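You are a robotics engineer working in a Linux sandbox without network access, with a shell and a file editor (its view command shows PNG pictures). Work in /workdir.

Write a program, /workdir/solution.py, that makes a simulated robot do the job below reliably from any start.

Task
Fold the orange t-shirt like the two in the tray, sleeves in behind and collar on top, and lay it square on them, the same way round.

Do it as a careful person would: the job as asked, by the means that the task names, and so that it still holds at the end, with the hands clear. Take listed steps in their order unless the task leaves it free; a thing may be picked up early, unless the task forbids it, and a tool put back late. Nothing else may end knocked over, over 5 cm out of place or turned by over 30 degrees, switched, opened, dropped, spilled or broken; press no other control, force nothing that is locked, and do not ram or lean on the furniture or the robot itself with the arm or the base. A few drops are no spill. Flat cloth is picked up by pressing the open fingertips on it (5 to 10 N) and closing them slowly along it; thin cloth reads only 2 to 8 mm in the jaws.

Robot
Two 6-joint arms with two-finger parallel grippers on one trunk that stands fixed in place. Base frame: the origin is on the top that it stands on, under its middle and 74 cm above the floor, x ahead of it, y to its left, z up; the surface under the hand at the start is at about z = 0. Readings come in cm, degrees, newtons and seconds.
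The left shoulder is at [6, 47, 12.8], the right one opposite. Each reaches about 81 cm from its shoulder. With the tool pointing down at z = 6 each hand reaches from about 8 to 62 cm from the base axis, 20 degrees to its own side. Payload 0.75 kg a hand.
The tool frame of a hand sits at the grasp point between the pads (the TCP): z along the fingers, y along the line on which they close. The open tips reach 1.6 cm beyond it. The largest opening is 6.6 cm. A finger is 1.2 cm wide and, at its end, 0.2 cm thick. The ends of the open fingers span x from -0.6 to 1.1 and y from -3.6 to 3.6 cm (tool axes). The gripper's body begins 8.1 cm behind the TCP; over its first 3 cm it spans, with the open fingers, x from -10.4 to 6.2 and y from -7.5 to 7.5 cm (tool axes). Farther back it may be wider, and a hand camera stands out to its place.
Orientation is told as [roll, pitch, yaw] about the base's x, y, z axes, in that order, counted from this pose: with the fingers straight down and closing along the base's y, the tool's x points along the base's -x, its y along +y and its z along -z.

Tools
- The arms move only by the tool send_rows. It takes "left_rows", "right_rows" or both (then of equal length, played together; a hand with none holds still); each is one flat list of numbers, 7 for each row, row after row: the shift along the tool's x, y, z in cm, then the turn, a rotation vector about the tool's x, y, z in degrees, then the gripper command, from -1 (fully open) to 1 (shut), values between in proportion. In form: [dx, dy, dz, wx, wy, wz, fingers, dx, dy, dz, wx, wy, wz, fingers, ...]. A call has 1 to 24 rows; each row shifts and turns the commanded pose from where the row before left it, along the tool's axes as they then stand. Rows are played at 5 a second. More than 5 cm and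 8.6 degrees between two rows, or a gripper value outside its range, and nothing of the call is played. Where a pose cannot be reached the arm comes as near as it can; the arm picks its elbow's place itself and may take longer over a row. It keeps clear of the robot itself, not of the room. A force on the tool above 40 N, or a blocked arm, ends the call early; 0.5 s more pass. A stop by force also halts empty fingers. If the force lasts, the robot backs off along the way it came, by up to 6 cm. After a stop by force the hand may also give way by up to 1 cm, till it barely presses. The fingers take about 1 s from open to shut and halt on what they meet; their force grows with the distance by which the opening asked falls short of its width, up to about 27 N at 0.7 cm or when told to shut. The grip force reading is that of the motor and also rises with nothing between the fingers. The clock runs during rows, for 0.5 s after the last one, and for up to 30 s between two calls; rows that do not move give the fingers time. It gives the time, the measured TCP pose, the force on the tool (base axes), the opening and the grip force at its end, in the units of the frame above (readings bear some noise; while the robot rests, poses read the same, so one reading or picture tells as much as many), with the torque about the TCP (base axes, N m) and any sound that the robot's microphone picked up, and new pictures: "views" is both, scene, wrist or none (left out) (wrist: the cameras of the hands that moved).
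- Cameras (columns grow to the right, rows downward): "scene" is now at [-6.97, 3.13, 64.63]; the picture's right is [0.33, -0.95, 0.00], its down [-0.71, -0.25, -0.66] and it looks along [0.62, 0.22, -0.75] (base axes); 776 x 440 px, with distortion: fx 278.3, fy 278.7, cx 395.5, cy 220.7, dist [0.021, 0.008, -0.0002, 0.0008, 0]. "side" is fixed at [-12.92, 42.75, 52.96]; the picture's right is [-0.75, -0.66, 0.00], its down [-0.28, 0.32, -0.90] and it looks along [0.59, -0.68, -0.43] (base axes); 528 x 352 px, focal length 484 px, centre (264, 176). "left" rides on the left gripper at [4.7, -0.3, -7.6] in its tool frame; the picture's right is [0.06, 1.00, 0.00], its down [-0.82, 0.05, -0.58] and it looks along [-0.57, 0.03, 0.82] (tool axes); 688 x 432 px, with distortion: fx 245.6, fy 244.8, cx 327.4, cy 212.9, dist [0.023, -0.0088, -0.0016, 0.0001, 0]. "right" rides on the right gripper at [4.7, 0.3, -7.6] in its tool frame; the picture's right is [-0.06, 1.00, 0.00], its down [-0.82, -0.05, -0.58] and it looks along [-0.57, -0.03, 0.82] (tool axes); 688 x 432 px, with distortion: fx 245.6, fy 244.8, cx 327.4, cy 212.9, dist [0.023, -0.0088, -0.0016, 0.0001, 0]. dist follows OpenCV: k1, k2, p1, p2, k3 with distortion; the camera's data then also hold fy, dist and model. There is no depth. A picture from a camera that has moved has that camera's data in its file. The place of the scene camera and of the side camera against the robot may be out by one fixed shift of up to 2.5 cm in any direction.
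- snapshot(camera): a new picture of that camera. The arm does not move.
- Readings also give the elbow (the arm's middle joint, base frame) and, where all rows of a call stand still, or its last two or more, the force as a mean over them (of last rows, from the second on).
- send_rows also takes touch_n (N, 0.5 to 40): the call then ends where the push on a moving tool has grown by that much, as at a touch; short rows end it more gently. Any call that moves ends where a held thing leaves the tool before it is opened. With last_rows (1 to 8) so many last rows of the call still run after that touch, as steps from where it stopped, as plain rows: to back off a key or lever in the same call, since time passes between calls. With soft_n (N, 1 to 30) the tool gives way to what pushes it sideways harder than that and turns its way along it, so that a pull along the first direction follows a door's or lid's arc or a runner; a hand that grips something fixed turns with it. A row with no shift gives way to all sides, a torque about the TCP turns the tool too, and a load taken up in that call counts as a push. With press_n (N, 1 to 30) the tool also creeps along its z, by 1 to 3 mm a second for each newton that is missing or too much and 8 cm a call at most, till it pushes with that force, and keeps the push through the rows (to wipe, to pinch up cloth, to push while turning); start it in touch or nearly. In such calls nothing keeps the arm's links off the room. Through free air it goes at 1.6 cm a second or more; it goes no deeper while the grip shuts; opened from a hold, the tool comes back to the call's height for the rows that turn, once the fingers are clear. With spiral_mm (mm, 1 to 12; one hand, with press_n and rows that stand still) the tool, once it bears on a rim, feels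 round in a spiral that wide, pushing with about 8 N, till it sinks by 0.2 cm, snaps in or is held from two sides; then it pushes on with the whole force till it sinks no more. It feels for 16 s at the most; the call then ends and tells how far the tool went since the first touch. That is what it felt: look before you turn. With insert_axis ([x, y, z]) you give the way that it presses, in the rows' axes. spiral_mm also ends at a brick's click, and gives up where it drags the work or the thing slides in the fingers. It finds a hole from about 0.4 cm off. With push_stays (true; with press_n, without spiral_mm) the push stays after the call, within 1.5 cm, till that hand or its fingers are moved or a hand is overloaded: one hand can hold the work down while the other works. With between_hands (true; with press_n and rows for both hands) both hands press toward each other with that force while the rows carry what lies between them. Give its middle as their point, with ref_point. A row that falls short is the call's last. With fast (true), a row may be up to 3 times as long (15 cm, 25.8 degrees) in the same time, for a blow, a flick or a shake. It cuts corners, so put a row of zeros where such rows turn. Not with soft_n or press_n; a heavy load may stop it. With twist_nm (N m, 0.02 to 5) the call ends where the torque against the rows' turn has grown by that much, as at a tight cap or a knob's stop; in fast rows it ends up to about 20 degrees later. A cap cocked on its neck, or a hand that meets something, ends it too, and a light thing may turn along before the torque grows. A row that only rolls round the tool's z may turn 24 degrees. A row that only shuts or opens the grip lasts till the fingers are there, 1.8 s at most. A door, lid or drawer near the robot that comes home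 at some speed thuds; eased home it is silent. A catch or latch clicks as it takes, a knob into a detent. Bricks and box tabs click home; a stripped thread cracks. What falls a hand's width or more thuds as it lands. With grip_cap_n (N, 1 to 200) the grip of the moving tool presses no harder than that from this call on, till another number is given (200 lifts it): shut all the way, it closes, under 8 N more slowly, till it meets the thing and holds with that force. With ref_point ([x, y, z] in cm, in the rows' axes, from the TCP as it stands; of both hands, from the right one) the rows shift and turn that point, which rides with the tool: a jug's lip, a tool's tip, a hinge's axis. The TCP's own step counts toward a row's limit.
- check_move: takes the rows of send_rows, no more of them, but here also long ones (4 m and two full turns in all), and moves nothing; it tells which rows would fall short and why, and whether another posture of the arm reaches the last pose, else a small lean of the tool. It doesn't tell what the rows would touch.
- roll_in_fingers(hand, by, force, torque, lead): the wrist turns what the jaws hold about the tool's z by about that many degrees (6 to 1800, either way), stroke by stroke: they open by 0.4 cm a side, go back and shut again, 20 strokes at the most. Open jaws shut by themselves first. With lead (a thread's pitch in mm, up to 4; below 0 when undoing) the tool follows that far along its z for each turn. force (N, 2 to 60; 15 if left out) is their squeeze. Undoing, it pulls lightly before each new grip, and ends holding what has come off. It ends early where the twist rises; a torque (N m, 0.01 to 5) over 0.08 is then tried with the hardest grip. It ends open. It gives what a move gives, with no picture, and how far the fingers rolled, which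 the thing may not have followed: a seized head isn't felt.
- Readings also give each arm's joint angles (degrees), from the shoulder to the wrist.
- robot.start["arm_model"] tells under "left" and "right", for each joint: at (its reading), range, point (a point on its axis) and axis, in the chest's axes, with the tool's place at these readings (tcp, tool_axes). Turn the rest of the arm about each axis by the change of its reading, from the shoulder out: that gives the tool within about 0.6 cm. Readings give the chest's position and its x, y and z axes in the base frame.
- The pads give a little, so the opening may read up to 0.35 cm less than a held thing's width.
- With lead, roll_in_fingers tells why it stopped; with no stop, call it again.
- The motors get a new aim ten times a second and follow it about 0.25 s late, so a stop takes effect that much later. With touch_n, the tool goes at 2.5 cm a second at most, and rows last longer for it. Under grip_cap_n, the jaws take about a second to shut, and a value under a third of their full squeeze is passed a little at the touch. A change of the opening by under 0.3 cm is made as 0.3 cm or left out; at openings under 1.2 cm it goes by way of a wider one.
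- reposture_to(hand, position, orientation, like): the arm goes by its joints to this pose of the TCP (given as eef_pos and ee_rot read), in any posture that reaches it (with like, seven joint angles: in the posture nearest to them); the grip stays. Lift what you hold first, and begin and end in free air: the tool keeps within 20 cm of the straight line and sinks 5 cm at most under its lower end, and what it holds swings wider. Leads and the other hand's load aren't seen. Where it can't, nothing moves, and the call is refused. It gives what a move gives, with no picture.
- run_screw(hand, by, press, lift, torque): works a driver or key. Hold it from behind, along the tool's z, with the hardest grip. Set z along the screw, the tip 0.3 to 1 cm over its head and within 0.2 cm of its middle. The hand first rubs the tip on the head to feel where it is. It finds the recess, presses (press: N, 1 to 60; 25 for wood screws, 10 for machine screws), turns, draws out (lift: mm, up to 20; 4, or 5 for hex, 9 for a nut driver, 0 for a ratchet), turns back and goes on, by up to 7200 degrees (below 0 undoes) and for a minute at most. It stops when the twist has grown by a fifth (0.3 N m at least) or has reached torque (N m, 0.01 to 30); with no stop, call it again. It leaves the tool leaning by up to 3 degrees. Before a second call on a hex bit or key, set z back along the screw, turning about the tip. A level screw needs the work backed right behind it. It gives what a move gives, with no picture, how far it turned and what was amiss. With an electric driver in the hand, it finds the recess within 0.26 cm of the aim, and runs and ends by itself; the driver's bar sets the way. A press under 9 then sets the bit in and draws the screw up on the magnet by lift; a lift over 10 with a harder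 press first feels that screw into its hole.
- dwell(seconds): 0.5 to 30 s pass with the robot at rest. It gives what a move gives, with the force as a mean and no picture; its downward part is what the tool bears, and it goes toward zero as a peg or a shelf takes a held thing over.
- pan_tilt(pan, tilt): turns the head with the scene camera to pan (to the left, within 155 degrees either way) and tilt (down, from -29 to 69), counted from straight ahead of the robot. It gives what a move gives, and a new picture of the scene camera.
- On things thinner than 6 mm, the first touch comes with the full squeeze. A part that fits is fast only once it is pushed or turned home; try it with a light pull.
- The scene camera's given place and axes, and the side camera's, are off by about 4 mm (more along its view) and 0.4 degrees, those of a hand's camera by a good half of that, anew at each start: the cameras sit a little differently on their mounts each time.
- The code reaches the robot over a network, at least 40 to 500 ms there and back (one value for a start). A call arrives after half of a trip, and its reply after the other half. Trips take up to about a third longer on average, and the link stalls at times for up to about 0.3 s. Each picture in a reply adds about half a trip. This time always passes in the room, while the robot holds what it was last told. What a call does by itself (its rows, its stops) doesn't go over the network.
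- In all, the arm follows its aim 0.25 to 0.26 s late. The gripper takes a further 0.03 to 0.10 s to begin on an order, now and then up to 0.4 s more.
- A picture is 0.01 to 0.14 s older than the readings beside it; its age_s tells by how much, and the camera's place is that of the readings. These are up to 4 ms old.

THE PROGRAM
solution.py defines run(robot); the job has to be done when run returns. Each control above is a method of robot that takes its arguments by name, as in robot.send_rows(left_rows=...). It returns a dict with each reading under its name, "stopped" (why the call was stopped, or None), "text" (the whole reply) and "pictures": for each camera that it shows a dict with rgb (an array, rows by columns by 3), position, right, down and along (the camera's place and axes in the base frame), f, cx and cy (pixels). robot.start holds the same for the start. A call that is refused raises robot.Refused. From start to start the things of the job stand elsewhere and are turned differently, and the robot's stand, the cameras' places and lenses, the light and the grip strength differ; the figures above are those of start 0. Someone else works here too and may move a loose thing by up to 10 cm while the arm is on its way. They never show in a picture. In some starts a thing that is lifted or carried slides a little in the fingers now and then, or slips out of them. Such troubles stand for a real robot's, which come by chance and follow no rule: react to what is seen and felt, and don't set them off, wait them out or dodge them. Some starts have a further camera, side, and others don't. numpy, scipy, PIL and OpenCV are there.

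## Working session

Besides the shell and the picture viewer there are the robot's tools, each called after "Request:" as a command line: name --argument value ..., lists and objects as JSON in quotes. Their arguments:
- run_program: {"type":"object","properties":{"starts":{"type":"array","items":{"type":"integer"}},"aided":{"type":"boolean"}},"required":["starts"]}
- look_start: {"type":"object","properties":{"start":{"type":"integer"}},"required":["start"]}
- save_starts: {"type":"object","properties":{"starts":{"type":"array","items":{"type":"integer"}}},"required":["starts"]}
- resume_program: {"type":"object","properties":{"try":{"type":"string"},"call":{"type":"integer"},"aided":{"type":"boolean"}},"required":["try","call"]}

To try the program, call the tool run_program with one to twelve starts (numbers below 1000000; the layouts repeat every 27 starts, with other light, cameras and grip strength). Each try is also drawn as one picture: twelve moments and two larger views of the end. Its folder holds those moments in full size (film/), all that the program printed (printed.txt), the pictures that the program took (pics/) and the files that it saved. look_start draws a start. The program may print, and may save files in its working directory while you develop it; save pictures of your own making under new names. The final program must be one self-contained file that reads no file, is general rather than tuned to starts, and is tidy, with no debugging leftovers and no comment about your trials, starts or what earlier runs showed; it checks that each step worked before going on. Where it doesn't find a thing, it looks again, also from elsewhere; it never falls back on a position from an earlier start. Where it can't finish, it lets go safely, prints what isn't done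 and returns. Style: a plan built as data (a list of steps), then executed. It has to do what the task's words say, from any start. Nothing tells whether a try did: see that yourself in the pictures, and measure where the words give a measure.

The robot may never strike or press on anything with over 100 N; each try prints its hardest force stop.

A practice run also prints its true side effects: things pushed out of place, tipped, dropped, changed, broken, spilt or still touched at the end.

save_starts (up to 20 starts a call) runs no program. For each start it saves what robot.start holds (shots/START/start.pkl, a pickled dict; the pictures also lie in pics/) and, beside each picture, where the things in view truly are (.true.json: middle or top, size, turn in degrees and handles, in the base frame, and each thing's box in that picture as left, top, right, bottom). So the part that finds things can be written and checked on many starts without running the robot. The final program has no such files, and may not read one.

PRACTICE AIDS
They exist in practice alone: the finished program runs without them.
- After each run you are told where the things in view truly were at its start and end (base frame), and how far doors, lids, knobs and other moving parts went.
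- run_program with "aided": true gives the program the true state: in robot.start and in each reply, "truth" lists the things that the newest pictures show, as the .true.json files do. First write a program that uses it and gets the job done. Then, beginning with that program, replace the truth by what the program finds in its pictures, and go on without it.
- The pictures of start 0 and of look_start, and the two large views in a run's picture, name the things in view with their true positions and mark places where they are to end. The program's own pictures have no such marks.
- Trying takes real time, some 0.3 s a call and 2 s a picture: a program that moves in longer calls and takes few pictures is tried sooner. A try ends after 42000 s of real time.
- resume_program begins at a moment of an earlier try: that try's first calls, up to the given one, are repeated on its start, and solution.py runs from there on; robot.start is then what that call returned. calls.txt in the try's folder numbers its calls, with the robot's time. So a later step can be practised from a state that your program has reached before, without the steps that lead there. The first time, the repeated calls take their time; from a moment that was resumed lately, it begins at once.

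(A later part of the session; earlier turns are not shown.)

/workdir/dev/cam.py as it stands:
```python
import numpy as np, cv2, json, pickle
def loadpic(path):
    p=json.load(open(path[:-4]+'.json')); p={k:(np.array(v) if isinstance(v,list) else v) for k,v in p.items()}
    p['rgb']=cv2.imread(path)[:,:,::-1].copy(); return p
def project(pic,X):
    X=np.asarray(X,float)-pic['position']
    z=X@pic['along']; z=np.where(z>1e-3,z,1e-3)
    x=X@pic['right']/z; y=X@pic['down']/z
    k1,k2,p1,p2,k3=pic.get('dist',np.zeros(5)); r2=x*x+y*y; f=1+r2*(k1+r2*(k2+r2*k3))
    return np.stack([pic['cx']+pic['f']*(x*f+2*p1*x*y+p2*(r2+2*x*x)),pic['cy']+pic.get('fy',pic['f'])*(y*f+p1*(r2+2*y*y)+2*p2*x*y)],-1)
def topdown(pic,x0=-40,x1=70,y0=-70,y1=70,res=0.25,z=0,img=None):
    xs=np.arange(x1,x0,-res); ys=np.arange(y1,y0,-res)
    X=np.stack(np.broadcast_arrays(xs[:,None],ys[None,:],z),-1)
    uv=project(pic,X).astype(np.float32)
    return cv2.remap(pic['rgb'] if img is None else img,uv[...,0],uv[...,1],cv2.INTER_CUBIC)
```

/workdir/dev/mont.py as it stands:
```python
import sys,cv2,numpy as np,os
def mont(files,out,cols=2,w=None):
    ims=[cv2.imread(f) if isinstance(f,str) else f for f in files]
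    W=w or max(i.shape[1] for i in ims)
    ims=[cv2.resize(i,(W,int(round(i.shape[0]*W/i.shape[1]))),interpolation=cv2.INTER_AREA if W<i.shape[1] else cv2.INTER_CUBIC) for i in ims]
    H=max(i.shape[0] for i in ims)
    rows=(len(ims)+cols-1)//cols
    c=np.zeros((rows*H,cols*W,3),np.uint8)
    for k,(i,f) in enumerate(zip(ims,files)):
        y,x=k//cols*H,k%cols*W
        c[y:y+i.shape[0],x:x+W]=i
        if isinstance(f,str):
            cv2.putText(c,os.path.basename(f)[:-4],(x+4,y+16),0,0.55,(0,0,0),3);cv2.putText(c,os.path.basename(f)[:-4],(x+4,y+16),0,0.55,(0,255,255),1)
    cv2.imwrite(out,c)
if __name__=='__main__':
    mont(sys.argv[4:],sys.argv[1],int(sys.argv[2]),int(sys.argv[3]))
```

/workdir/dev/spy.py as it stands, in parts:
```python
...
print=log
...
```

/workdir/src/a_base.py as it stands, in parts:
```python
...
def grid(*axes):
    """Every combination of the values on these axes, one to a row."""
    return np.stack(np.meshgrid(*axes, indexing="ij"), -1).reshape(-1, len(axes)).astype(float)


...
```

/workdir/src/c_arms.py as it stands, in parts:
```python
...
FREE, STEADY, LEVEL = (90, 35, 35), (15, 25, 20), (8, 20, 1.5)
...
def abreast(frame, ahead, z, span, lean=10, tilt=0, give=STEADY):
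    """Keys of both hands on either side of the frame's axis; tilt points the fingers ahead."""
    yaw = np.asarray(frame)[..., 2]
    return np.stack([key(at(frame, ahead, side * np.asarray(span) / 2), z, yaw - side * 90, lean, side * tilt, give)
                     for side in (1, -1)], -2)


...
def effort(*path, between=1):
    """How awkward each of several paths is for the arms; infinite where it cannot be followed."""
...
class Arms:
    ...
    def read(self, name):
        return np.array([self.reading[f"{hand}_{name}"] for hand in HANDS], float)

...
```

View /workdir/start0/pics/000_scene.png

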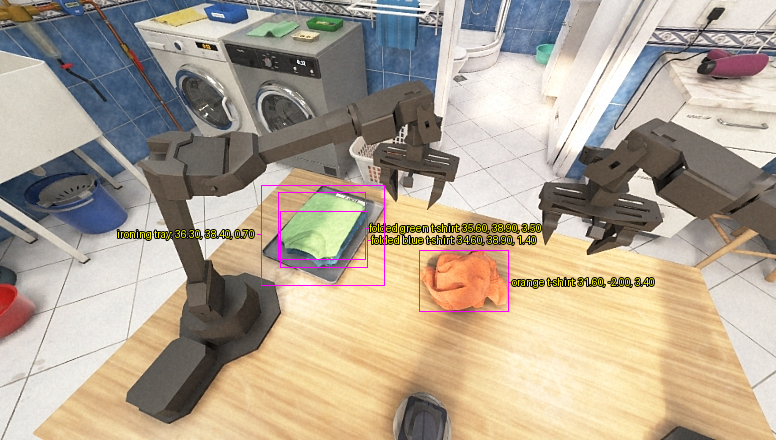

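```bash
cd /workdir; cat dev/e7.py dev/e8.py dev/e9.py dev/e10.py; echo ------; cat dev/e11.py; echo -----; cat dev/e12.py; grep -n "def pinch" -A28 dev/lib2.py
```

```text
def wrap(a): return (a+180)%360-180
def show(b):
    for k in ('ironing tray','folded green t-shirt','folded blue t-shirt'): log('      ',k,b.truth[k]['centre'],b.truth[k]['yaw'])
def run(robot):
    b=Bot(robot); b.head(20,60); V=VARIANTS[START]; log(V, b.truth['ironing tray'])
    t=b.truth['ironing tray']; c=np.array(t['centre'][:2]); a=dirv(t['yaw']-90); l=dirv(t['yaw'])
    p=c-11.6*l; yaw=t['yaw']-90; ln=-V['lean']*l
    b.go('look',left=W(p-1*l,9,yaw,gcmd(V['w']),lean=ln),right=W([22,-38],28,45),views='wrist',hold=2)
    b.go('down',left=[W(p,3,lean=ln),W(p,V['z'],lean=ln)],step=2,views='both')
    b.go('shut',left=1,views='wrist'); show(b)
    q=p+np.array(V['d'])
    b.go('pull',left=W(q,V['z'],yaw+V['turn'],lean=ln),step=2,views='scene'); show(b)
    if V['back']=='grip':
        b.go('back',left=W(p,V['z'],yaw,lean=ln),step=2,views='scene'); show(b)
        b.go('open',left=gcmd(V['w']))
    else:
        b.go('open',left=gcmd(V['w']))
        t=b.truth['ironing tray']; c2=np.array(t['centre'][:2]); l2=dirv(t['yaw'])
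        b.go('round',left=[W(q,7,lean=ln),W(c2-14*l2,7,t['yaw']-180,-1,lean=-25*l2),W(c2-14*l2,0.8,lean=-25*l2)])
        b.go('push',left=[W(c2-12.5*l2,0.8,lean=-25*l2),W(c-12.3*l,0.8,yaw-90,lean=-25*l)],step=2,views='scene'); show(b)
    b.go('up',left=W(b.aim('left')[:2]-l,12,lean=ln),views='scene'); show(b)
VARIANTS={12:dict(lean=15,w=2.4,z=0.7,d=(0,-14),turn=0,back='grip'),
19:dict(lean=0,w=2.4,z=0.7,d=(0,-14),turn=0,back='push'),
34:dict(lean=10,w=3,z=0.5,d=(-3,-18),turn=-15,back='grip'),
36:dict(lean=15,w=2.0,z=0.9,d=(-3,-18),turn=12,back='push')}
def tray_move(b,c1,yaw1,side=-1):
    t=b.truth['ironing tray']; c0=np.array(t['centre'][:2]); y0=t['yaw']; l=dirv(y0)
    p=c0+side*11.6*l; yaw=y0-90
    b.go('rim',left=[W(b.aim('left'),max(12,b.aim('left')[2])),W(p,10,yaw,gcmd(2.6)),W(p,3),W(p,-0.1)])
    b.go('shut',left=1)
    path=[W(c0+(np.asarray(c1)-c0)*s+side*11.6*dirv(y0+(yaw1-y0)*s),0.3,yaw+(yaw1-y0)*s) for s in np.arange(1,7)/6]
    b.go('tray',left=path,step=2.5)
    b.go('open',left=gcmd(2.4))
    b.go('up',left=W(b.aim('left'),12))
    log(b.truth['ironing tray'],b.truth['folded green t-shirt'])
def run(robot):
    b=Bot(robot); resumed(b)
    c=b.corners()[:,:2]; hem=c[:2].mean(0); v=np.array([-1.,0.03]); u=np.array([0.03,1.])
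    m=np.array([27.5,-8.8]); u=dirv(84)
    pair(b,m+13.3*u,m-13.3*u,width=4)
    if not held(b): return
    span=27
    carry(b,'hang',[(m,90,10,O,0),([42,-17],90,25,O,0)],span,views='scene')
    tl=np.array([-35.,0])
    carry(b,'lay',[([40,-17],90,21,O,0),([20,-17],90,1.8,tl,0)],span,step=3.0)
    b.go('open',left=gcmd(2.2),right=gcmd(2.2))
    carry(b,'out',[([17,-17],90,3,tl,0),([17,-17],90,10,tl,0)],span)
    park(b,tag='half')
    tray_move(b,[31,19],-15)
    park(b,tag='tray')
def run(robot):
    b=Bot(robot); resumed(b); FLIP['left']=180
    pl,pr=np.array([35.7,-8.0]),np.array([20.3,-8.0])
    pair(b,pl,pr,width=6.4,lean=24,press=18)
    if not held(b): return
    g=b.truth['folded green t-shirt']; c=np.array(g['centre'][:2]); n=dirv(g['yaw']); a=dirv(g['yaw']-90); A=g['yaw']+90
    span=15.6; m=c+1.4*a; Z=4.6; h=15.5
    carry(b,'hang',swing((pl+pr)/2,0,8,[30,-12],0,32,24)[::3]+swing(np.array([30,-12]),0,32,m-6*n,A,Z+33,24)[1:],span,views='scene',hold=3)
    b.snap('left','hang')
    carry(b,'layB',[(m-6*n,A,Z+31,O,24),(m+9.5*n,A,Z+h,O,24)],span,step=2.5,views='both')
    tl=-35*n
    carry(b,'layA',[(m+0.5*n,A,Z+h-7,tl/2,24),(m-7*n,A,Z+2.2,tl,24)],span,step=2.5,views='scene')
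    b.go('open',left=gcmd(2.4),right=gcmd(2.4))
    carry(b,'out',[(m-11*n,A,Z+3.2,tl,24),(m-12*n,A,Z+10,tl/2,24)],span)
    b.go('look',right=W(PARK['right'],28,45),left=W(c+[0,0],22,-90,-1,lean=0),views='wrist')
    b.go('end',left=W([12,25],30,-45),views='scene'); b.snap('side','end')
def run(robot):
    b=Bot(robot); resumed(b)
    pl,pr=np.array([36.0,-8.0]),np.array([38.0,-26.5])
    b.pinch({'left':(pl,0),'right':(pr,90)},width=6.4,lean={'left':np.array([0,20.]),'right':np.array([0,-24.])},press=18)
    b.go('lift',left=W(pl-[5,0],14,lean=np.array([0,20.])),right=W(pr-[7,0],14,lean=np.array([0,-24.])),views='both')
    b.snap('side','s')
------
def ikj(h,tip,R):
    z=R[:,2]; w=tip-(TL+TIP)*z-SH[h]; d=np.linalg.norm(w); r=np.hypot(*w[:2])
    a=np.arctan2(w[2],r)+np.arccos(np.clip((UA**2+d*d-FA**2)/(2*UA*d),-1,1))
    rad=np.array([w[0]/r,w[1]/r,0]); e=UA*(np.cos(a)*rad+np.sin(a)*UP); f=(w-e)/FA
    side=np.cross(UP,rad); ax=unit(np.cross(f,z))
    j4=np.degrees(np.arctan2(np.cross(side,ax)@f,side@ax)); j5=np.degrees(np.arccos(np.clip(f@z,-1,1)))
    j6=np.degrees(np.arctan2(np.cross(ax,R[:,1])@z,ax@R[:,1]))
    return d<58 and 20<j5<118 and abs(j4)<120 and abs(j6)<160 and a>0.22
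def run(robot):
    b=Bot(robot); rng=np.random.default_rng(START); out=[]; jobs=[]
    while len(jobs)<170:
        if len(jobs)<110:
            m=np.array([rng.uniform(28,38),rng.uniform(-12,12),rng.uniform(12,28)]); a=rng.uniform(-10,190); e=P(dirv(a),0); poses={}
            for h,sg in (('left',1),('right',-1)):
                yaw=wrap(a+rng.choice([0,180])+rng.uniform(-25,25)*rng.choice([1,1,3.6])+sg*50)-sg*50
                rp=[rng.uniform(-35,35),-rng.uniform(-5,40)*-np.sign(dirv(yaw)@e[:2]*sg)]
                poses[h]=[(np.array([32,sg*24,25.]),rpy2R([0,0,0])),(np.array([32,sg*24,25.]),rpy2R([0,0,yaw/2])),(np.array([32,sg*24,25.]),rpy2R([0,0,yaw]))]+[(m+sg*e*s/2,rpy2R(rp+[yaw])) for s in np.arange(33,2,-1.5)]
        else:
            h=rng.choice(HANDS); sg=1 if h=='left' else -1; a=sg*rng.uniform(-40,90); z=rng.uniform(3,55); yaw=rng.uniform(-160,160)-sg*70; rp=[rng.uniform(-45,45),rng.uniform(-80,30)]
            poses={h:[(np.array([32,sg*24,25.]),rpy2R([0,0,yaw/2])),(np.array([32,sg*24,25.]),rpy2R([0,0,yaw]))]+[(P(dirv(a)*s,z),rpy2R(rp+[yaw])) for s in np.arange(26,0,-1.2)]}
        if all(ikj(h,*p) for h in poses for p in poses[h][::3]+poses[h][-1:]+poses[h][2:3]): jobs.append(poses)
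    park(b,views=None)
    for poses in jobs:
        a={}
        for h,pa in poses.items():
            p,R=b.cmd[h]; rows=[]
            for q,Q in pa:
                q=q-TIP*Q[:,2]; rows+=list(R.T@(q-p))+list(Rot.from_matrix(R.T@Q).as_rotvec(degrees=True))+[-1]; p,R=q,Q
            a[h+'_rows']=[float(x) for x in rows]
        try: r=robot.check_move(**a); out.append((poses,{k:v for k,v in r.items() if k!='pictures'}))
        except robot.Refused as e: log('refused',e)
        pickle.dump(out,open('probe.pkl','wb'))
-----
def ikj(h,tip,R):
    z=R[:,2]; w=tip-(TL+TIP)*z-SH[h]; d=np.linalg.norm(w); r=np.hypot(*w[:2])
    a=np.arctan2(w[2],r)+np.arccos(np.clip((UA**2+d*d-FA**2)/(2*UA*d),-1,1))
    rad=np.array([w[0]/r,w[1]/r,0]); e=UA*(np.cos(a)*rad+np.sin(a)*UP); f=(w-e)/FA
    side=np.cross(UP,rad); ax=unit(np.cross(f,z))
    j4=np.degrees(np.arctan2(np.cross(side,ax)@f,side@ax)); j5=np.degrees(np.arccos(np.clip(f@z,-1,1)))
    j6=np.degrees(np.arctan2(np.cross(ax,R[:,1])@z,ax@R[:,1]))
    return d<58 and 20<j5<118 and abs(j4)<120 and abs(j6)<160 and a>0.22

def run(robot):
    b=Bot(robot); rng=np.random.default_rng(START); out=[]
    for yawr,ln in ((90,0),(170,20),(-10,0),(210,0)):
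        c=np.array([34,-2,16.])
        b.go('set',left=W([30,34],25,-30,1),right=W(c,16,yawr,1,lean=ln)); jobs=[]
        while len(jobs)<55:
            a=rng.uniform(-10,190); e=P(dirv(a),0); h='left'
            yaw=wrap(a+rng.choice([0,180])+rng.uniform(-25,25)*rng.choice([1,1,3.6])+50)-50
            rp=[rng.uniform(-30,30),rng.uniform(-5,40)*np.sign(dirv(yaw)@e[:2])]
            pa=[(np.array([32,32,25.]),rpy2R([0,0,yaw/2-15])),(np.array([32,32,25.]),rpy2R([0,0,yaw]))]+[(c+e*s,rpy2R(rp+[yaw])) for s in np.arange(27,1,-1.2)]
            if all(ikj(h,*p) for p in pa[1::2]) and np.linalg.norm(pa[2][0][:2])>22: jobs.append(pa)
        for pa in jobs:
            p,R=b.cmd[h]; rows=[]
            for q,Q in pa:
                q=q-TIP*Q[:,2]; rows+=list(R.T@(q-p))+list(Rot.from_matrix(R.T@Q).as_rotvec(degrees=True))+[1]; p,R=q,Q
            try: r=robot.check_move(left_rows=[float(x) for x in rows]); out.append((pa,(b.tip('right'),b.pose('right')[1]),r['text']))
            except robot.Refused as e: log('refused',e)
        pickle.dump(out,open('probe.pkl','wb'))
        b.snap()
113:    def pinch(s,pts,width=4.0,depth=-0.6,zsafe=8,lean=0,press=9):
114-        L=lean if isinstance(lean,dict) else {h:lean for h in pts}
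115-        s.go('above',**{h:[W(xy,max(zsafe,min(s.aim(h)[2],14)),yaw,gcmd(width),L[h],3),W(xy,3,yaw,None,L[h],3)] for h,(xy,yaw) in pts.items()})
116-        at={h:P(xy+np.clip((s.aim(h)-s.tip(h))[:2],-1,1),depth) for h,(xy,yaw) in pts.items()}
117-        for k in range(4):
118-            s.go('press',**{h:dict(tip=at[h],yaw=None,g=None,R=s.cmd[h][1]) for h in pts})
119-            low={h:press-s.last[h+'_wrist_force'][2] for h in pts}
120-            if max(low.values())<=0: break
121-            for h in pts:
122-                if low[h]>0: at[h]=at[h]-UP*min(0.9,(low[h]+2)/9)
123-        s.go('shut',**{h:1 for h in pts})
124-    @property
125-    def shirt(s): return s.truth['orange t-shirt']
126-    def corners(s): return np.array(s.shirt['own_corners'])
```

```bash
cd /workdir; for r in 015 016 017 018 019 020 022; do echo == $r; ls runs/${r}_start19 | tr '\n' ' '; done; cat runs/015_start19/log.txt | cut -c1-220 | tail -30
```

```text
== 015
calls.txt film.png log.txt printed.txt rec.pkl solution.py v005_hang_scene.json v005_hang_scene.png v009_half_scene.json v009_half_scene.png v015_tray_scene.json v015_tray_scene.png == 016
calls.txt film.png log.txt printed.txt rec.pkl solution.py == 017
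calls.txt film.png log.txt printed.txt rec.pkl solution.py v005_hang_scene.json v005_hang_scene.png v006_hang_left.json v006_hang_left.png v007_layB_left.json v007_layB_left.png v007_layB_right.json v007_layB_right.png v007_layB_scene.json v007_layB_scene.png v008_layA_scene.json v008_layA_scene.png v011_look_left.json v011_look_left.png v011_look_right.json v011_look_right.png v012_end_scene.json v012_end_scene.png v013_end_side.json v013_end_side.png == 018
calls.txt film.png log.txt printed.txt rec.pkl solution.py v005_lift_left.json v005_lift_left.png v005_lift_right.json v005_lift_right.png v005_lift_scene.json v005_lift_scene.png v006_s_side.json v006_s_side.png == 019
calls.txt film.png log.txt printed.txt rec.pkl solution.py == 020
calls.txt film.png log.txt printed.txt rec.pkl solution.py v008_hang_scene.json v008_hang_scene.png v009_hang_left.json v009_hang_left.png v010_layB_left.json v010_layB_left.png v010_layB_right.json v010_layB_right.png v010_layB_scene.json v010_layB_scene.png v011_layA_scene.json v011_layA_scene.png v014_look_left.json v014_look_left.png v014_look_right.json v014_look_right.png v015_end_scene.json v015_end_scene.png v016_end_side.json v016_end_side.png == 022
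calls.txt film film.png log.txt pics printed.txt probe.pkl rec.pkl solution.py v002_snap_scene.json v002_snap_scene.png v004_snap_scene.json v004_snap_scene.png v006_snap_scene.json v006_snap_scene.png v009_snap_scene.json v009_snap_scene.png       truth [[39.2, -2.5, 0.2], [39.2, -30.7, 0.2], [33.1, -31.7, 1.4], [31.9, -2.1, 1.2]] neck [39.2, -16.1, 1.3] open 0.46 top 4.6
9 [half] t=86.1 wall=121  
    l [20.  32.9 27.7] [0.0, 0.1, -45.3] cmd [20. 33. 28.] F [1.7, -2.4, -1.4] w 2.18
    r [ 19.8 -38.4  27.8] [0.0, -0.7, 46.0] cmd [ 20. -38.  28.] F [-2.8, -2.1, -4.9] w 2.16
      truth [[39.2, -2.5, 0.2], [39.2, -30.7, 0.2], [33.1, -31.7, 1.4], [31.9, -2.1, 1.2]] neck [39.2, -16.1, 1.3] open 0.46 top 4.6
10 [rim] t=88.9 wall=123  
    l [37.8 23.9  0.7] [-0.5, -0.4, -2.5] cmd [37.6 24.3 -0.1] F [0.9, -0.7, 3.1] w 2.47
    r [ 19.7 -38.4  27.9] [0.0, -0.6, 45.7] cmd [ 20. -38.  28.] F [-3.4, -1.2, -6.9] w 2.16
      truth [[39.2, -2.5, 0.2], [39.2, -30.7, 0.2], [33.1, -31.7, 1.4], [31.9, -2.1, 1.2]] neck [39.2, -16.1, 1.3] open 0.46 top 4.6
11 [shut] t=90.2 wall=125  
    l [37.9 23.9  0.5] [-0.7, -0.6, -2.8] cmd [37.6 24.3 -0.1] F [3.5, -1.3, 11.3] w 0.31
    r [ 19.7 -38.4  27.9] [0.0, -0.6, 45.7] cmd [ 20. -38.  28.] F [-3.8, -1.7, -7.2] w 2.16
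      truth [[39.2, -2.5, 0.2], [39.2, -30.7, 0.2], [33.1, -31.7, 1.4], [31.9, -2.1, 1.2]] neck [39.2, -16.1, 1.3] open 0.46 top 4.6
12 [tray] t=94.5 wall=132  
    l [20.1 21.8  0.5] [0.2, -0.4, -102.7] cmd [19.8 22.   0.3] F [4.4, -6.5, 5.3] w 0.57
    r [ 19.7 -38.4  27.9] [0.0, -0.6, 45.7] cmd [ 20. -38.  28.] F [-3.8, -0.3, -5.3] w 2.16
      truth [[39.2, -2.5, 0.2], [39.2, -30.7, 0.2], [33.1, -31.7, 1.4], [31.9, -2.1, 1.2]] neck [39.2, -16.1, 1.3] open 0.46 top 4.6
13 [open] t=95.6 wall=133  
    l [19.9 21.8  0.5] [0.2, -0.4, -104.6] cmd [19.8 22.   0.3] F [1.0, -4.3, 5.8] w 2.34
    r [ 19.7 -38.4  27.9] [0.0, -0.6, 45.7] cmd [ 20. -38.  28.] F [-2.8, -1.4, -6.7] w 2.16
      truth [[39.2, -2.5, 0.2], [39.2, -30.7, 0.2], [33.1, -31.7, 1.4], [31.9, -2.1, 1.2]] neck [39.2, -16.1, 1.3] open 0.46 top 4.6
14 [up] t=96.8 wall=135  
    l [19.8 22.3 11.4] [-0.7, 0.7, -104.7] cmd [19.8 22.  12. ] F [0.8, -0.7, -4.5] w 2.39
    r [ 19.7 -38.4  27.9] [0.0, -0.6, 45.7] cmd [ 20. -38.  28.] F [-4.0, -1.2, -7.0] w 2.16
      truth [[39.2, -2.5, 0.2], [39.2, -30.7, 0.2], [33.1, -31.7, 1.4], [31.9, -2.1, 1.2]] neck [39.2, -16.1, 1.3] open 0.46 top 4.6
{'name': 'ironing tray', 'centre': [32.6, 23.6, 0.7], 'size': [23.5, 30.0, 1.4], 'yaw': 6.0, 'tilt': 0, 'foot_top_z': [0.0, 1.4]} {'name': 'folded green t-shirt', 'centre': [33.0, 24.3, 3.5], 'size': [18.9, 22.9, 2.1], '
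15 [tray] t=99.3 wall=137  
    l [19.9 33.  27.5] [-0.1, 0.6, -45.7] cmd [20. 33. 28.] F [1.0, -1.8, -4.7] w 2.39
    r [ 19.7 -38.4  27.9] [0.0, -0.6, 45.7] cmd [ 20. -38.  28.] F [-3.7, -0.8, -6.1] w 2.16
      truth [[39.2, -2.5, 0.2], [39.2, -30.7, 0.2], [33.1, -31.7, 1.4], [31.9, -2.1, 1.2]] neck [39.2, -16.1, 1.3] open 0.46 top 4.6
```

```bash
cd /workdir; python3 dev/mont.py tmp/m.png 3 560 runs/015_start19/v009_half_scene.png runs/015_start19/v015_tray_scene.png runs/020_start19/v008_hang_scene.png runs/020_start19/v010_layB_scene.png runs/020_start19/v011_layA_scene.png runs/020_start19/v014_look_left.png runs/020_start19/v015_end_scene.png runs/020_start19/v016_end_side.png runs/017_start19/v011_look_left.png; sed -n '/^def run/,$p' runs/020_start19/solution.py | tail -30
```

```text
def run(robot):
    b=Bot(robot); resumed(b); FLIP['left']=180
    pl,pr=np.array([35.7,-8.0]),np.array([20.3,-8.0])
    pair(b,pl,pr,width=6.4,lean=24,press=18)
    if not held(b): return
    g=b.truth['folded green t-shirt']; c=np.array(g['centre'][:2]); n=dirv(g['yaw']); a=dirv(g['yaw']-90); A=g['yaw']+90
    span=15.6; m=c+1.4*a; Z=4.6; h=15.5
    carry(b,'hang',swing((pl+pr)/2,0,8,[30,-12],0,32,24)[::3]+swing(np.array([30,-12]),0,32,m-6*n,A,Z+33,24)[1:],span,views='scene',hold=3)
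    b.snap('left','hang')
    carry(b,'layB',[(m-6*n,A,Z+31,O,24),(m+9.5*n,A,Z+h,O,24)],span,step=2.5,views='both')
    tl=-35*n
    carry(b,'layA',[(m+0.5*n,A,Z+h-7,tl/2,24),(m-7*n,A,Z+2.2,tl,24)],span,step=2.5,views='scene')
    b.go('open',left=gcmd(2.4),right=gcmd(2.4))
    carry(b,'out',[(m-11*n,A,Z+3.2,tl,24),(m-12*n,A,Z+10,tl/2,24)],span)
    b.go('look',right=W(PARK['right'],28,45),left=W(c+[0,0],22,-90,-1,lean=0),views='wrist')
    b.go('end',left=W([12,25],30,-45),views='scene'); b.snap('side','end')
```

View /workdir/tmp/m.png

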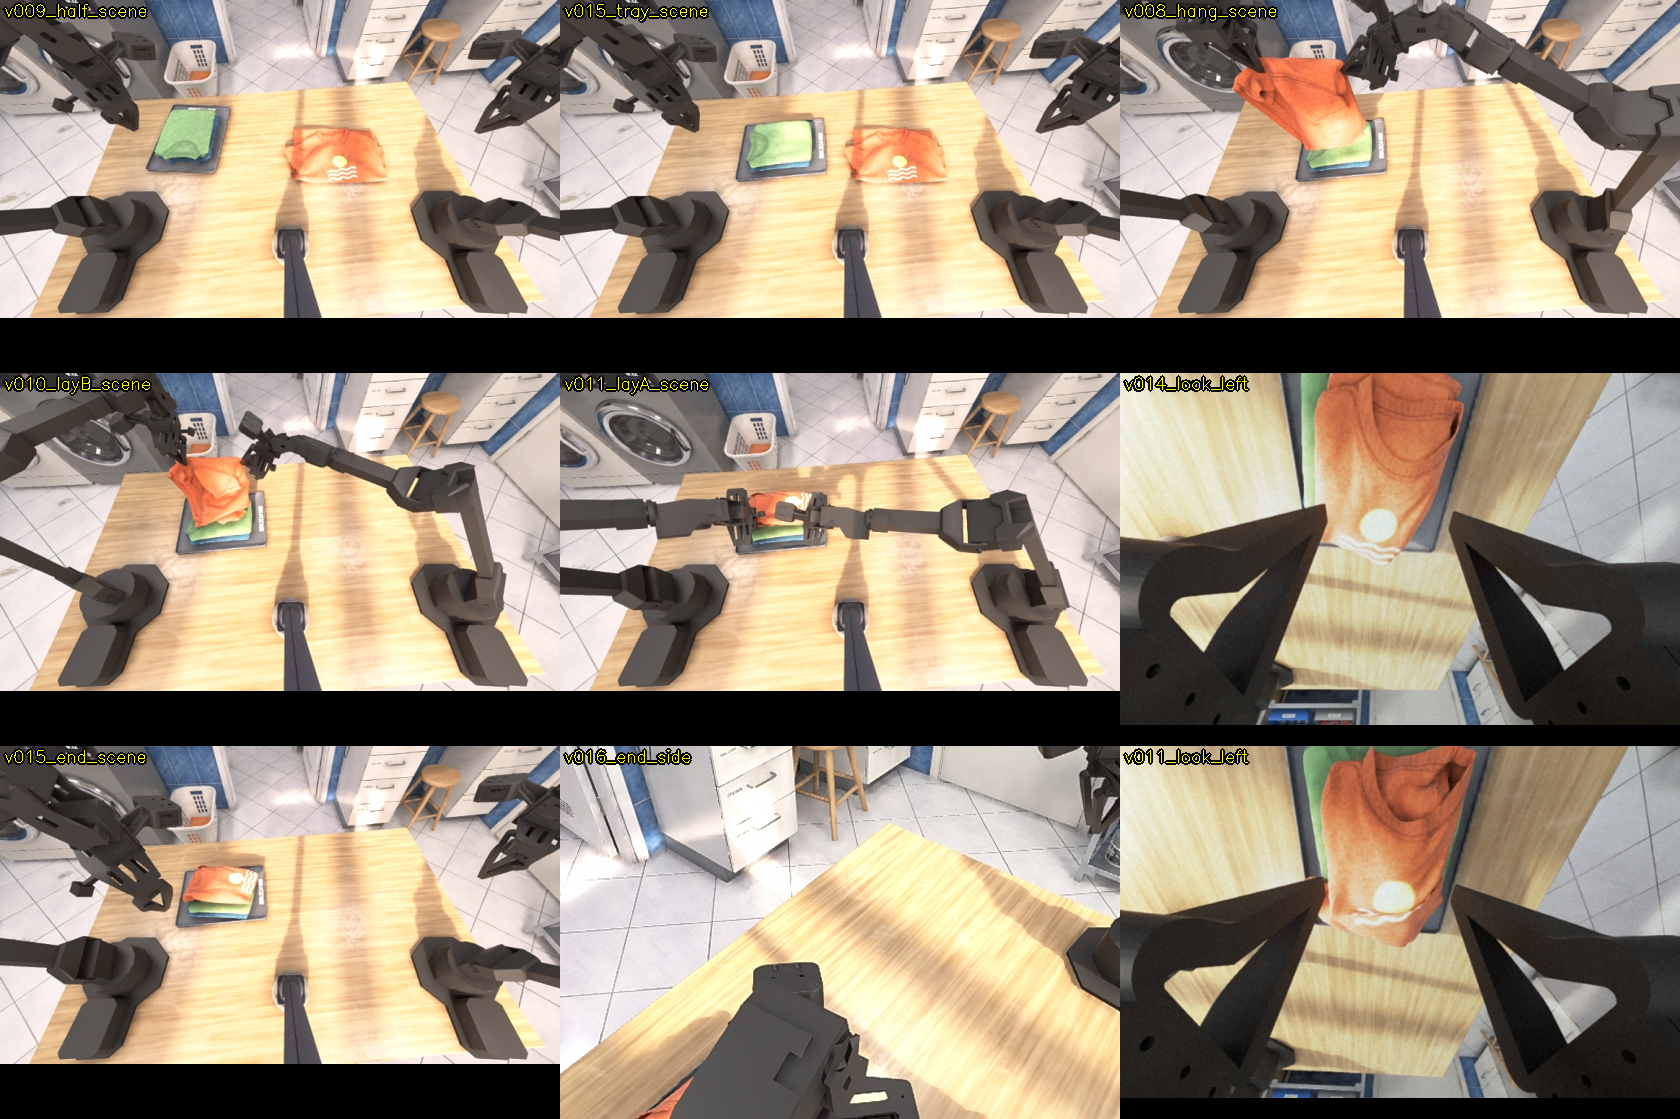

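```bash
cd /workdir; cat > tmp/map.py <<'E'
exec(open('dev/vt.py').read())
def zlay(G,a,span=15.4):
    return [abreast(G,a*ah,4.6+z,span,22,-a*t,LEVEL[:2]+(12,)) for ah,z,t in ((6.5,33,0),(-10,18,0),(0,9,18),(8,2.5,35))]
def show(title,f,xs,ys,hs):
    print(title)
    for x in xs:
        print(' x',x,'  y:',' '.join(f'{y:4d}' for y in ys))
        for h in hs:
            G=grid([x],ys,[h]); print(f'   h{h:4d}   ',' '.join('   -' if not np.isfinite(e) else f'{e:4.0f}' for e in f(G,1)),'  |',' '.join('   -' if not np.isfinite(e) else f'{e:4.0f}' for e in f(G,-1)))
show('zlay',lambda G,a:effort(*zlay(G,a)),(24,32,40),range(6,34,4),(-75,-60,-45,-30,0,30,45,60,75))
show('zpinch',lambda G,a:effort(*[abreast(G,a*9.3,z,15,22,0,LEVEL) for z in (8,0)]),(24,34),range(-24,4,4),(-75,-60,-45,-30,0,30,45,60,75))
E
python3 tmp/map.py
```

```text
zlay
 x 24   y:    6   10   14   18   22   26   30
   h -75       -    -    -   28   51    -    -   |   20    -    -    -    -    -    -
   h -60      11    9   10   13   22    -    -   |    9   11    -    -    -    -    -
   h -45       3    2    3    5    9   18    -   |    3    5    8    -    -    -    -
   h -30       1    0    1    2    4    8   15   |    -    -    -    6   12   14    -
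   h   0       0    1    1    2    5    9   17   |    0    0    1    2    4    -    -
   h  30       4    6   10   17   28    -    -   |    1    3    5   10    -   33    -
   h  45      12   20   31    -    -    -    -   |    6    8   15   25    -    -    -
   h  60      29   40   57    -    -    -    -   |   13   20   28    -    -    -    -
   h  75       -    -    -    -    -    -    -   |    -    -    -    -    -    -    -
 x 32   y:    6   10   14   18   22   26   30
   h -75       -    -    -    -    -    -    -   |    -   29   30   44    -    -    -
   h -60      29    -    -    -    -    -    -   |    9   12   12   20   31    -    -
   h -45      11    8    7    8   10   16    -   |    3    2    3    7   13   26    -
   h -30       3    2    2    3    6    9   17   |    1    1    1    3    6   11    -
   h   0       1    2    3    5    9   16    -   |    0    1    2    4    7   13   24
   h  30      11   16   24    -    -    -    -   |    4    8   14    -    -    -    -
   h  45       -   42   57   85    -    -    -   |   12   19   30    -    -    -    -
   h  60      51    -    -    -    -    -    -   |   25   32   46    -    -    -    -
   h  75       -    -    -    -    -    -    -   |    -    -    -    -    -    -    -
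 x 40   y:    6   10   14   18   22   26   30
   h -75       -    -    -    -    -    -    -   |    -    -    -    -    -    -    -
   h -60       -    -    -    -    -    -    -   |    -    -    -   30    -    -    -
   h -45      26   27   25    -    -    -    -   |   12   10    8   13   18    -    -
   h -30      12   10    9   11   14   23    -   |    5    4    4    5    9   17    -
   h   0       5    7    9   13   22    -    -   |    2    3    5    8   14    -    -
   h  30      32    -    -    -    -    -    -   |   14   21    -    -    -    -    -
   h  45      56   76    -    -    -    -    -   |   27   37    -    -    -    -    -
   h  60       -    -    -    -    -    -    -   |    -    -    -    -    -    -    -
   h  75       -    -    -    -    -    -    -   |    -    -    -    -    -    -    -
zpinch
 x 24   y:  -24  -20  -16  -12   -8   -4    0
   h -75       -    -  139    -    -    -    -   |    -   19    5    0    0    0    0
   h -60       -    -   71   46   26   14    5   |    6    1    0    0    0    0    0
   h -45       -   51   26   13    6    1    0   |    0    0    0    0    0    1    0
   h -30      33   13    5    1    0    0    0   |    0    0    0    0    0    0    -
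   h   0       1    0    0    0    0    0    0   |    1    0    0    0    0    0    0
   h  30       0    0    0    0    0    0    0   |    4    0    0    0    0    1    -
   h  45       0    0    0    0    0    0    0   |   21   12    4    0    0    0    0
   h  60       0    0    0    0    0    0    5   |    -   38   24    9    0    0    0
   h  75       0    0    0    0    0    5    -   |    -    -   53   31   10    0    0
 x 34   y:  -24  -20  -16  -12   -8   -4    0
   h -75       -    -    -    -   93   46    -   |    -    -    -    -    3    0    0
   h -60       -    -    -  108   72    -    -   |   27   16    6    0    0    0    0
   h -45       -    -   86   49   31   19   11   |    6    1    0    0    0    0    0
   h -30       -   63   28   15    8    3    1   |    1    0    0    0    0    0    0
   h   0       5    2    1    0    0    0    0   |    0    0    0    0    0    0    0
   h  30       0    0    0    0    0    0    1   |    1    0    0    0    0    0    0
   h  45       0    0    0    0    0    5   11   |    6    2    0    0    0    0    0
   h  60       0    0    0    3   11    -    -   |    -   12    4    1    0    0    0
   h  75       1    0    0    2    7   16    -   |    -   61   21    8    2    0    0
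```

```bash
cd /workdir; python3 - <<'E'
import json
for i in range(27):
    t={x['name']:x for x in json.load(open(f'shots/{i}/pics/000_scene.true.json'))['things']}
    g=lambda n:(t[n]['centre'][:2],t[n].get('yaw')) if n in t else None
    print(i,'tray',g('ironing tray'),'green',g('folded green t-shirt'),'blue',g('folded blue t-shirt'),'heap',g('orange t-shirt')[0])
E
python3 dev/mont.py tmp/m.png 2 700 runs/023_start{3,13,26,8}/v008_cal_scene.png
```

```text
0 tray ([36.3, 38.4], 85.0) green ([35.6, 38.9], 86.0) blue ([34.6, 38.9], 84.0) heap [31.6, -2.0]
1 tray ([34.6, 35.0], 92.0) green ([33.9, 35.4], 93.0) blue ([32.7, 34.4], 90.0) heap [26.5, -2.3]
2 tray ([36.6, 29.9], 89.0) green ([35.9, 30.4], 90.0) blue ([34.9, 30.5], 88.0) heap [35.4, -10.6]
3 tray None green ([27.9, 8.6], 34.0) blue ([27.0, 9.1], 31.0) heap [7.7, -22.7]
4 tray ([33.7, 36.6], 99.0) green ([33.0, 36.9], 100.0) blue ([31.9, 35.8], 98.0) heap [32.2, 1.9]
5 tray ([40.6, 43.8], 89.0) green ([39.9, 44.2], 90.0) blue ([38.9, 44.3], 87.0) heap [38.2, 10.7]
6 tray ([36.8, 35.3], 82.0) green ([36.2, 35.8], 83.0) blue ([35.2, 36.0], 81.0) heap [27.5, 0.1]
7 tray ([36.8, 44.4], 98.0) green ([36.1, 44.7], 100.0) blue ([35.0, 43.5], 97.0) heap [31.3, 2.3]
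8 tray ([36.4, 28.8], 107.0) green ([35.6, 29.0], 108.0) blue ([34.8, 28.3], 106.0) heap [26.8, -15.5]
9 tray ([35.3, 41.3], 77.0) green ([34.8, 41.9], 78.0) blue ([33.8, 41.8], 75.0) heap [39.3, -2.4]
10 tray ([31.5, 25.8], 74.0) green ([31.0, 26.4], 76.0) blue ([30.0, 26.4], 73.0) heap [28.3, -14.4]
11 tray ([35.2, 44.2], 101.0) green ([34.4, 44.5], 102.0) blue ([33.3, 43.6], 99.0) heap [36.3, 11.9]
12 tray ([31.6, 37.0], 88.0) green ([30.9, 37.5], 89.0) blue ([29.9, 37.6], 87.0) heap [37.8, -5.2]
13 tray ([14.0, 22.7], 135.0) green ([13.1, 22.6], 136.0) blue ([12.7, 21.5], 134.0) heap [37.4, -10.7]
14 tray ([30.6, 31.2], 106.0) green ([29.8, 31.5], 107.0) blue ([28.9, 30.2], 105.0) heap [29.4, -11.2]
15 tray ([30.3, 29.6], 82.0) green ([29.7, 30.1], 84.0) blue ([28.7, 30.4], 81.0) heap [33.1, -7.6]
16 tray ([36.2, 38.1], 93.0) green ([35.4, 38.5], 95.0) blue ([34.5, 38.0], 92.0) heap [29.7, 3.9]
17 tray ([39.2, 31.6], 95.0) green ([38.5, 32.0], 96.0) blue ([37.3, 31.3], 94.0) heap [37.2, -8.1]
18 tray ([46.9, 38.2], 72.0) green ([46.4, 38.9], 73.0) blue ([45.4, 39.2], 71.0) heap [38.4, 5.5]
19 tray ([38.0, 35.9], 88.0) green ([37.4, 36.4], 89.0) blue ([36.3, 36.7], 86.0) heap [32.4, -3.8]
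20 tray ([35.7, 37.0], 79.0) green ([35.1, 37.6], 80.0) blue ([34.2, 38.0], 78.0) heap [26.4, -1.1]
21 tray ([32.8, 32.2], 79.0) green ([32.2, 32.8], 81.0) blue ([31.3, 33.1], 78.0) heap [31.9, -0.5]
22 tray ([38.7, 32.4], 99.0) green ([37.9, 32.7], 100.0) blue ([36.8, 31.7], 97.0) heap [30.0, -5.0]
23 tray ([33.2, 32.2], 72.0) green ([32.7, 32.8], 74.0) blue ([31.7, 33.1], 71.0) heap [23.1, -1.7]
24 tray ([37.2, 41.0], 104.0) green ([36.5, 41.3], 106.0) blue ([35.5, 40.0], 103.0) heap [35.6, 0.0]
25 tray ([33.8, 44.8], 90.0) green ([33.1, 45.3], 91.0) blue ([32.1, 45.0], 88.0) heap [33.0, 1.2]
26 tray ([7.3, -23.3], -93.0) green ([8.0, -23.8], -92.0) blue ([9.0, -23.4], -94.0) heap [15.1, 15.2]
```

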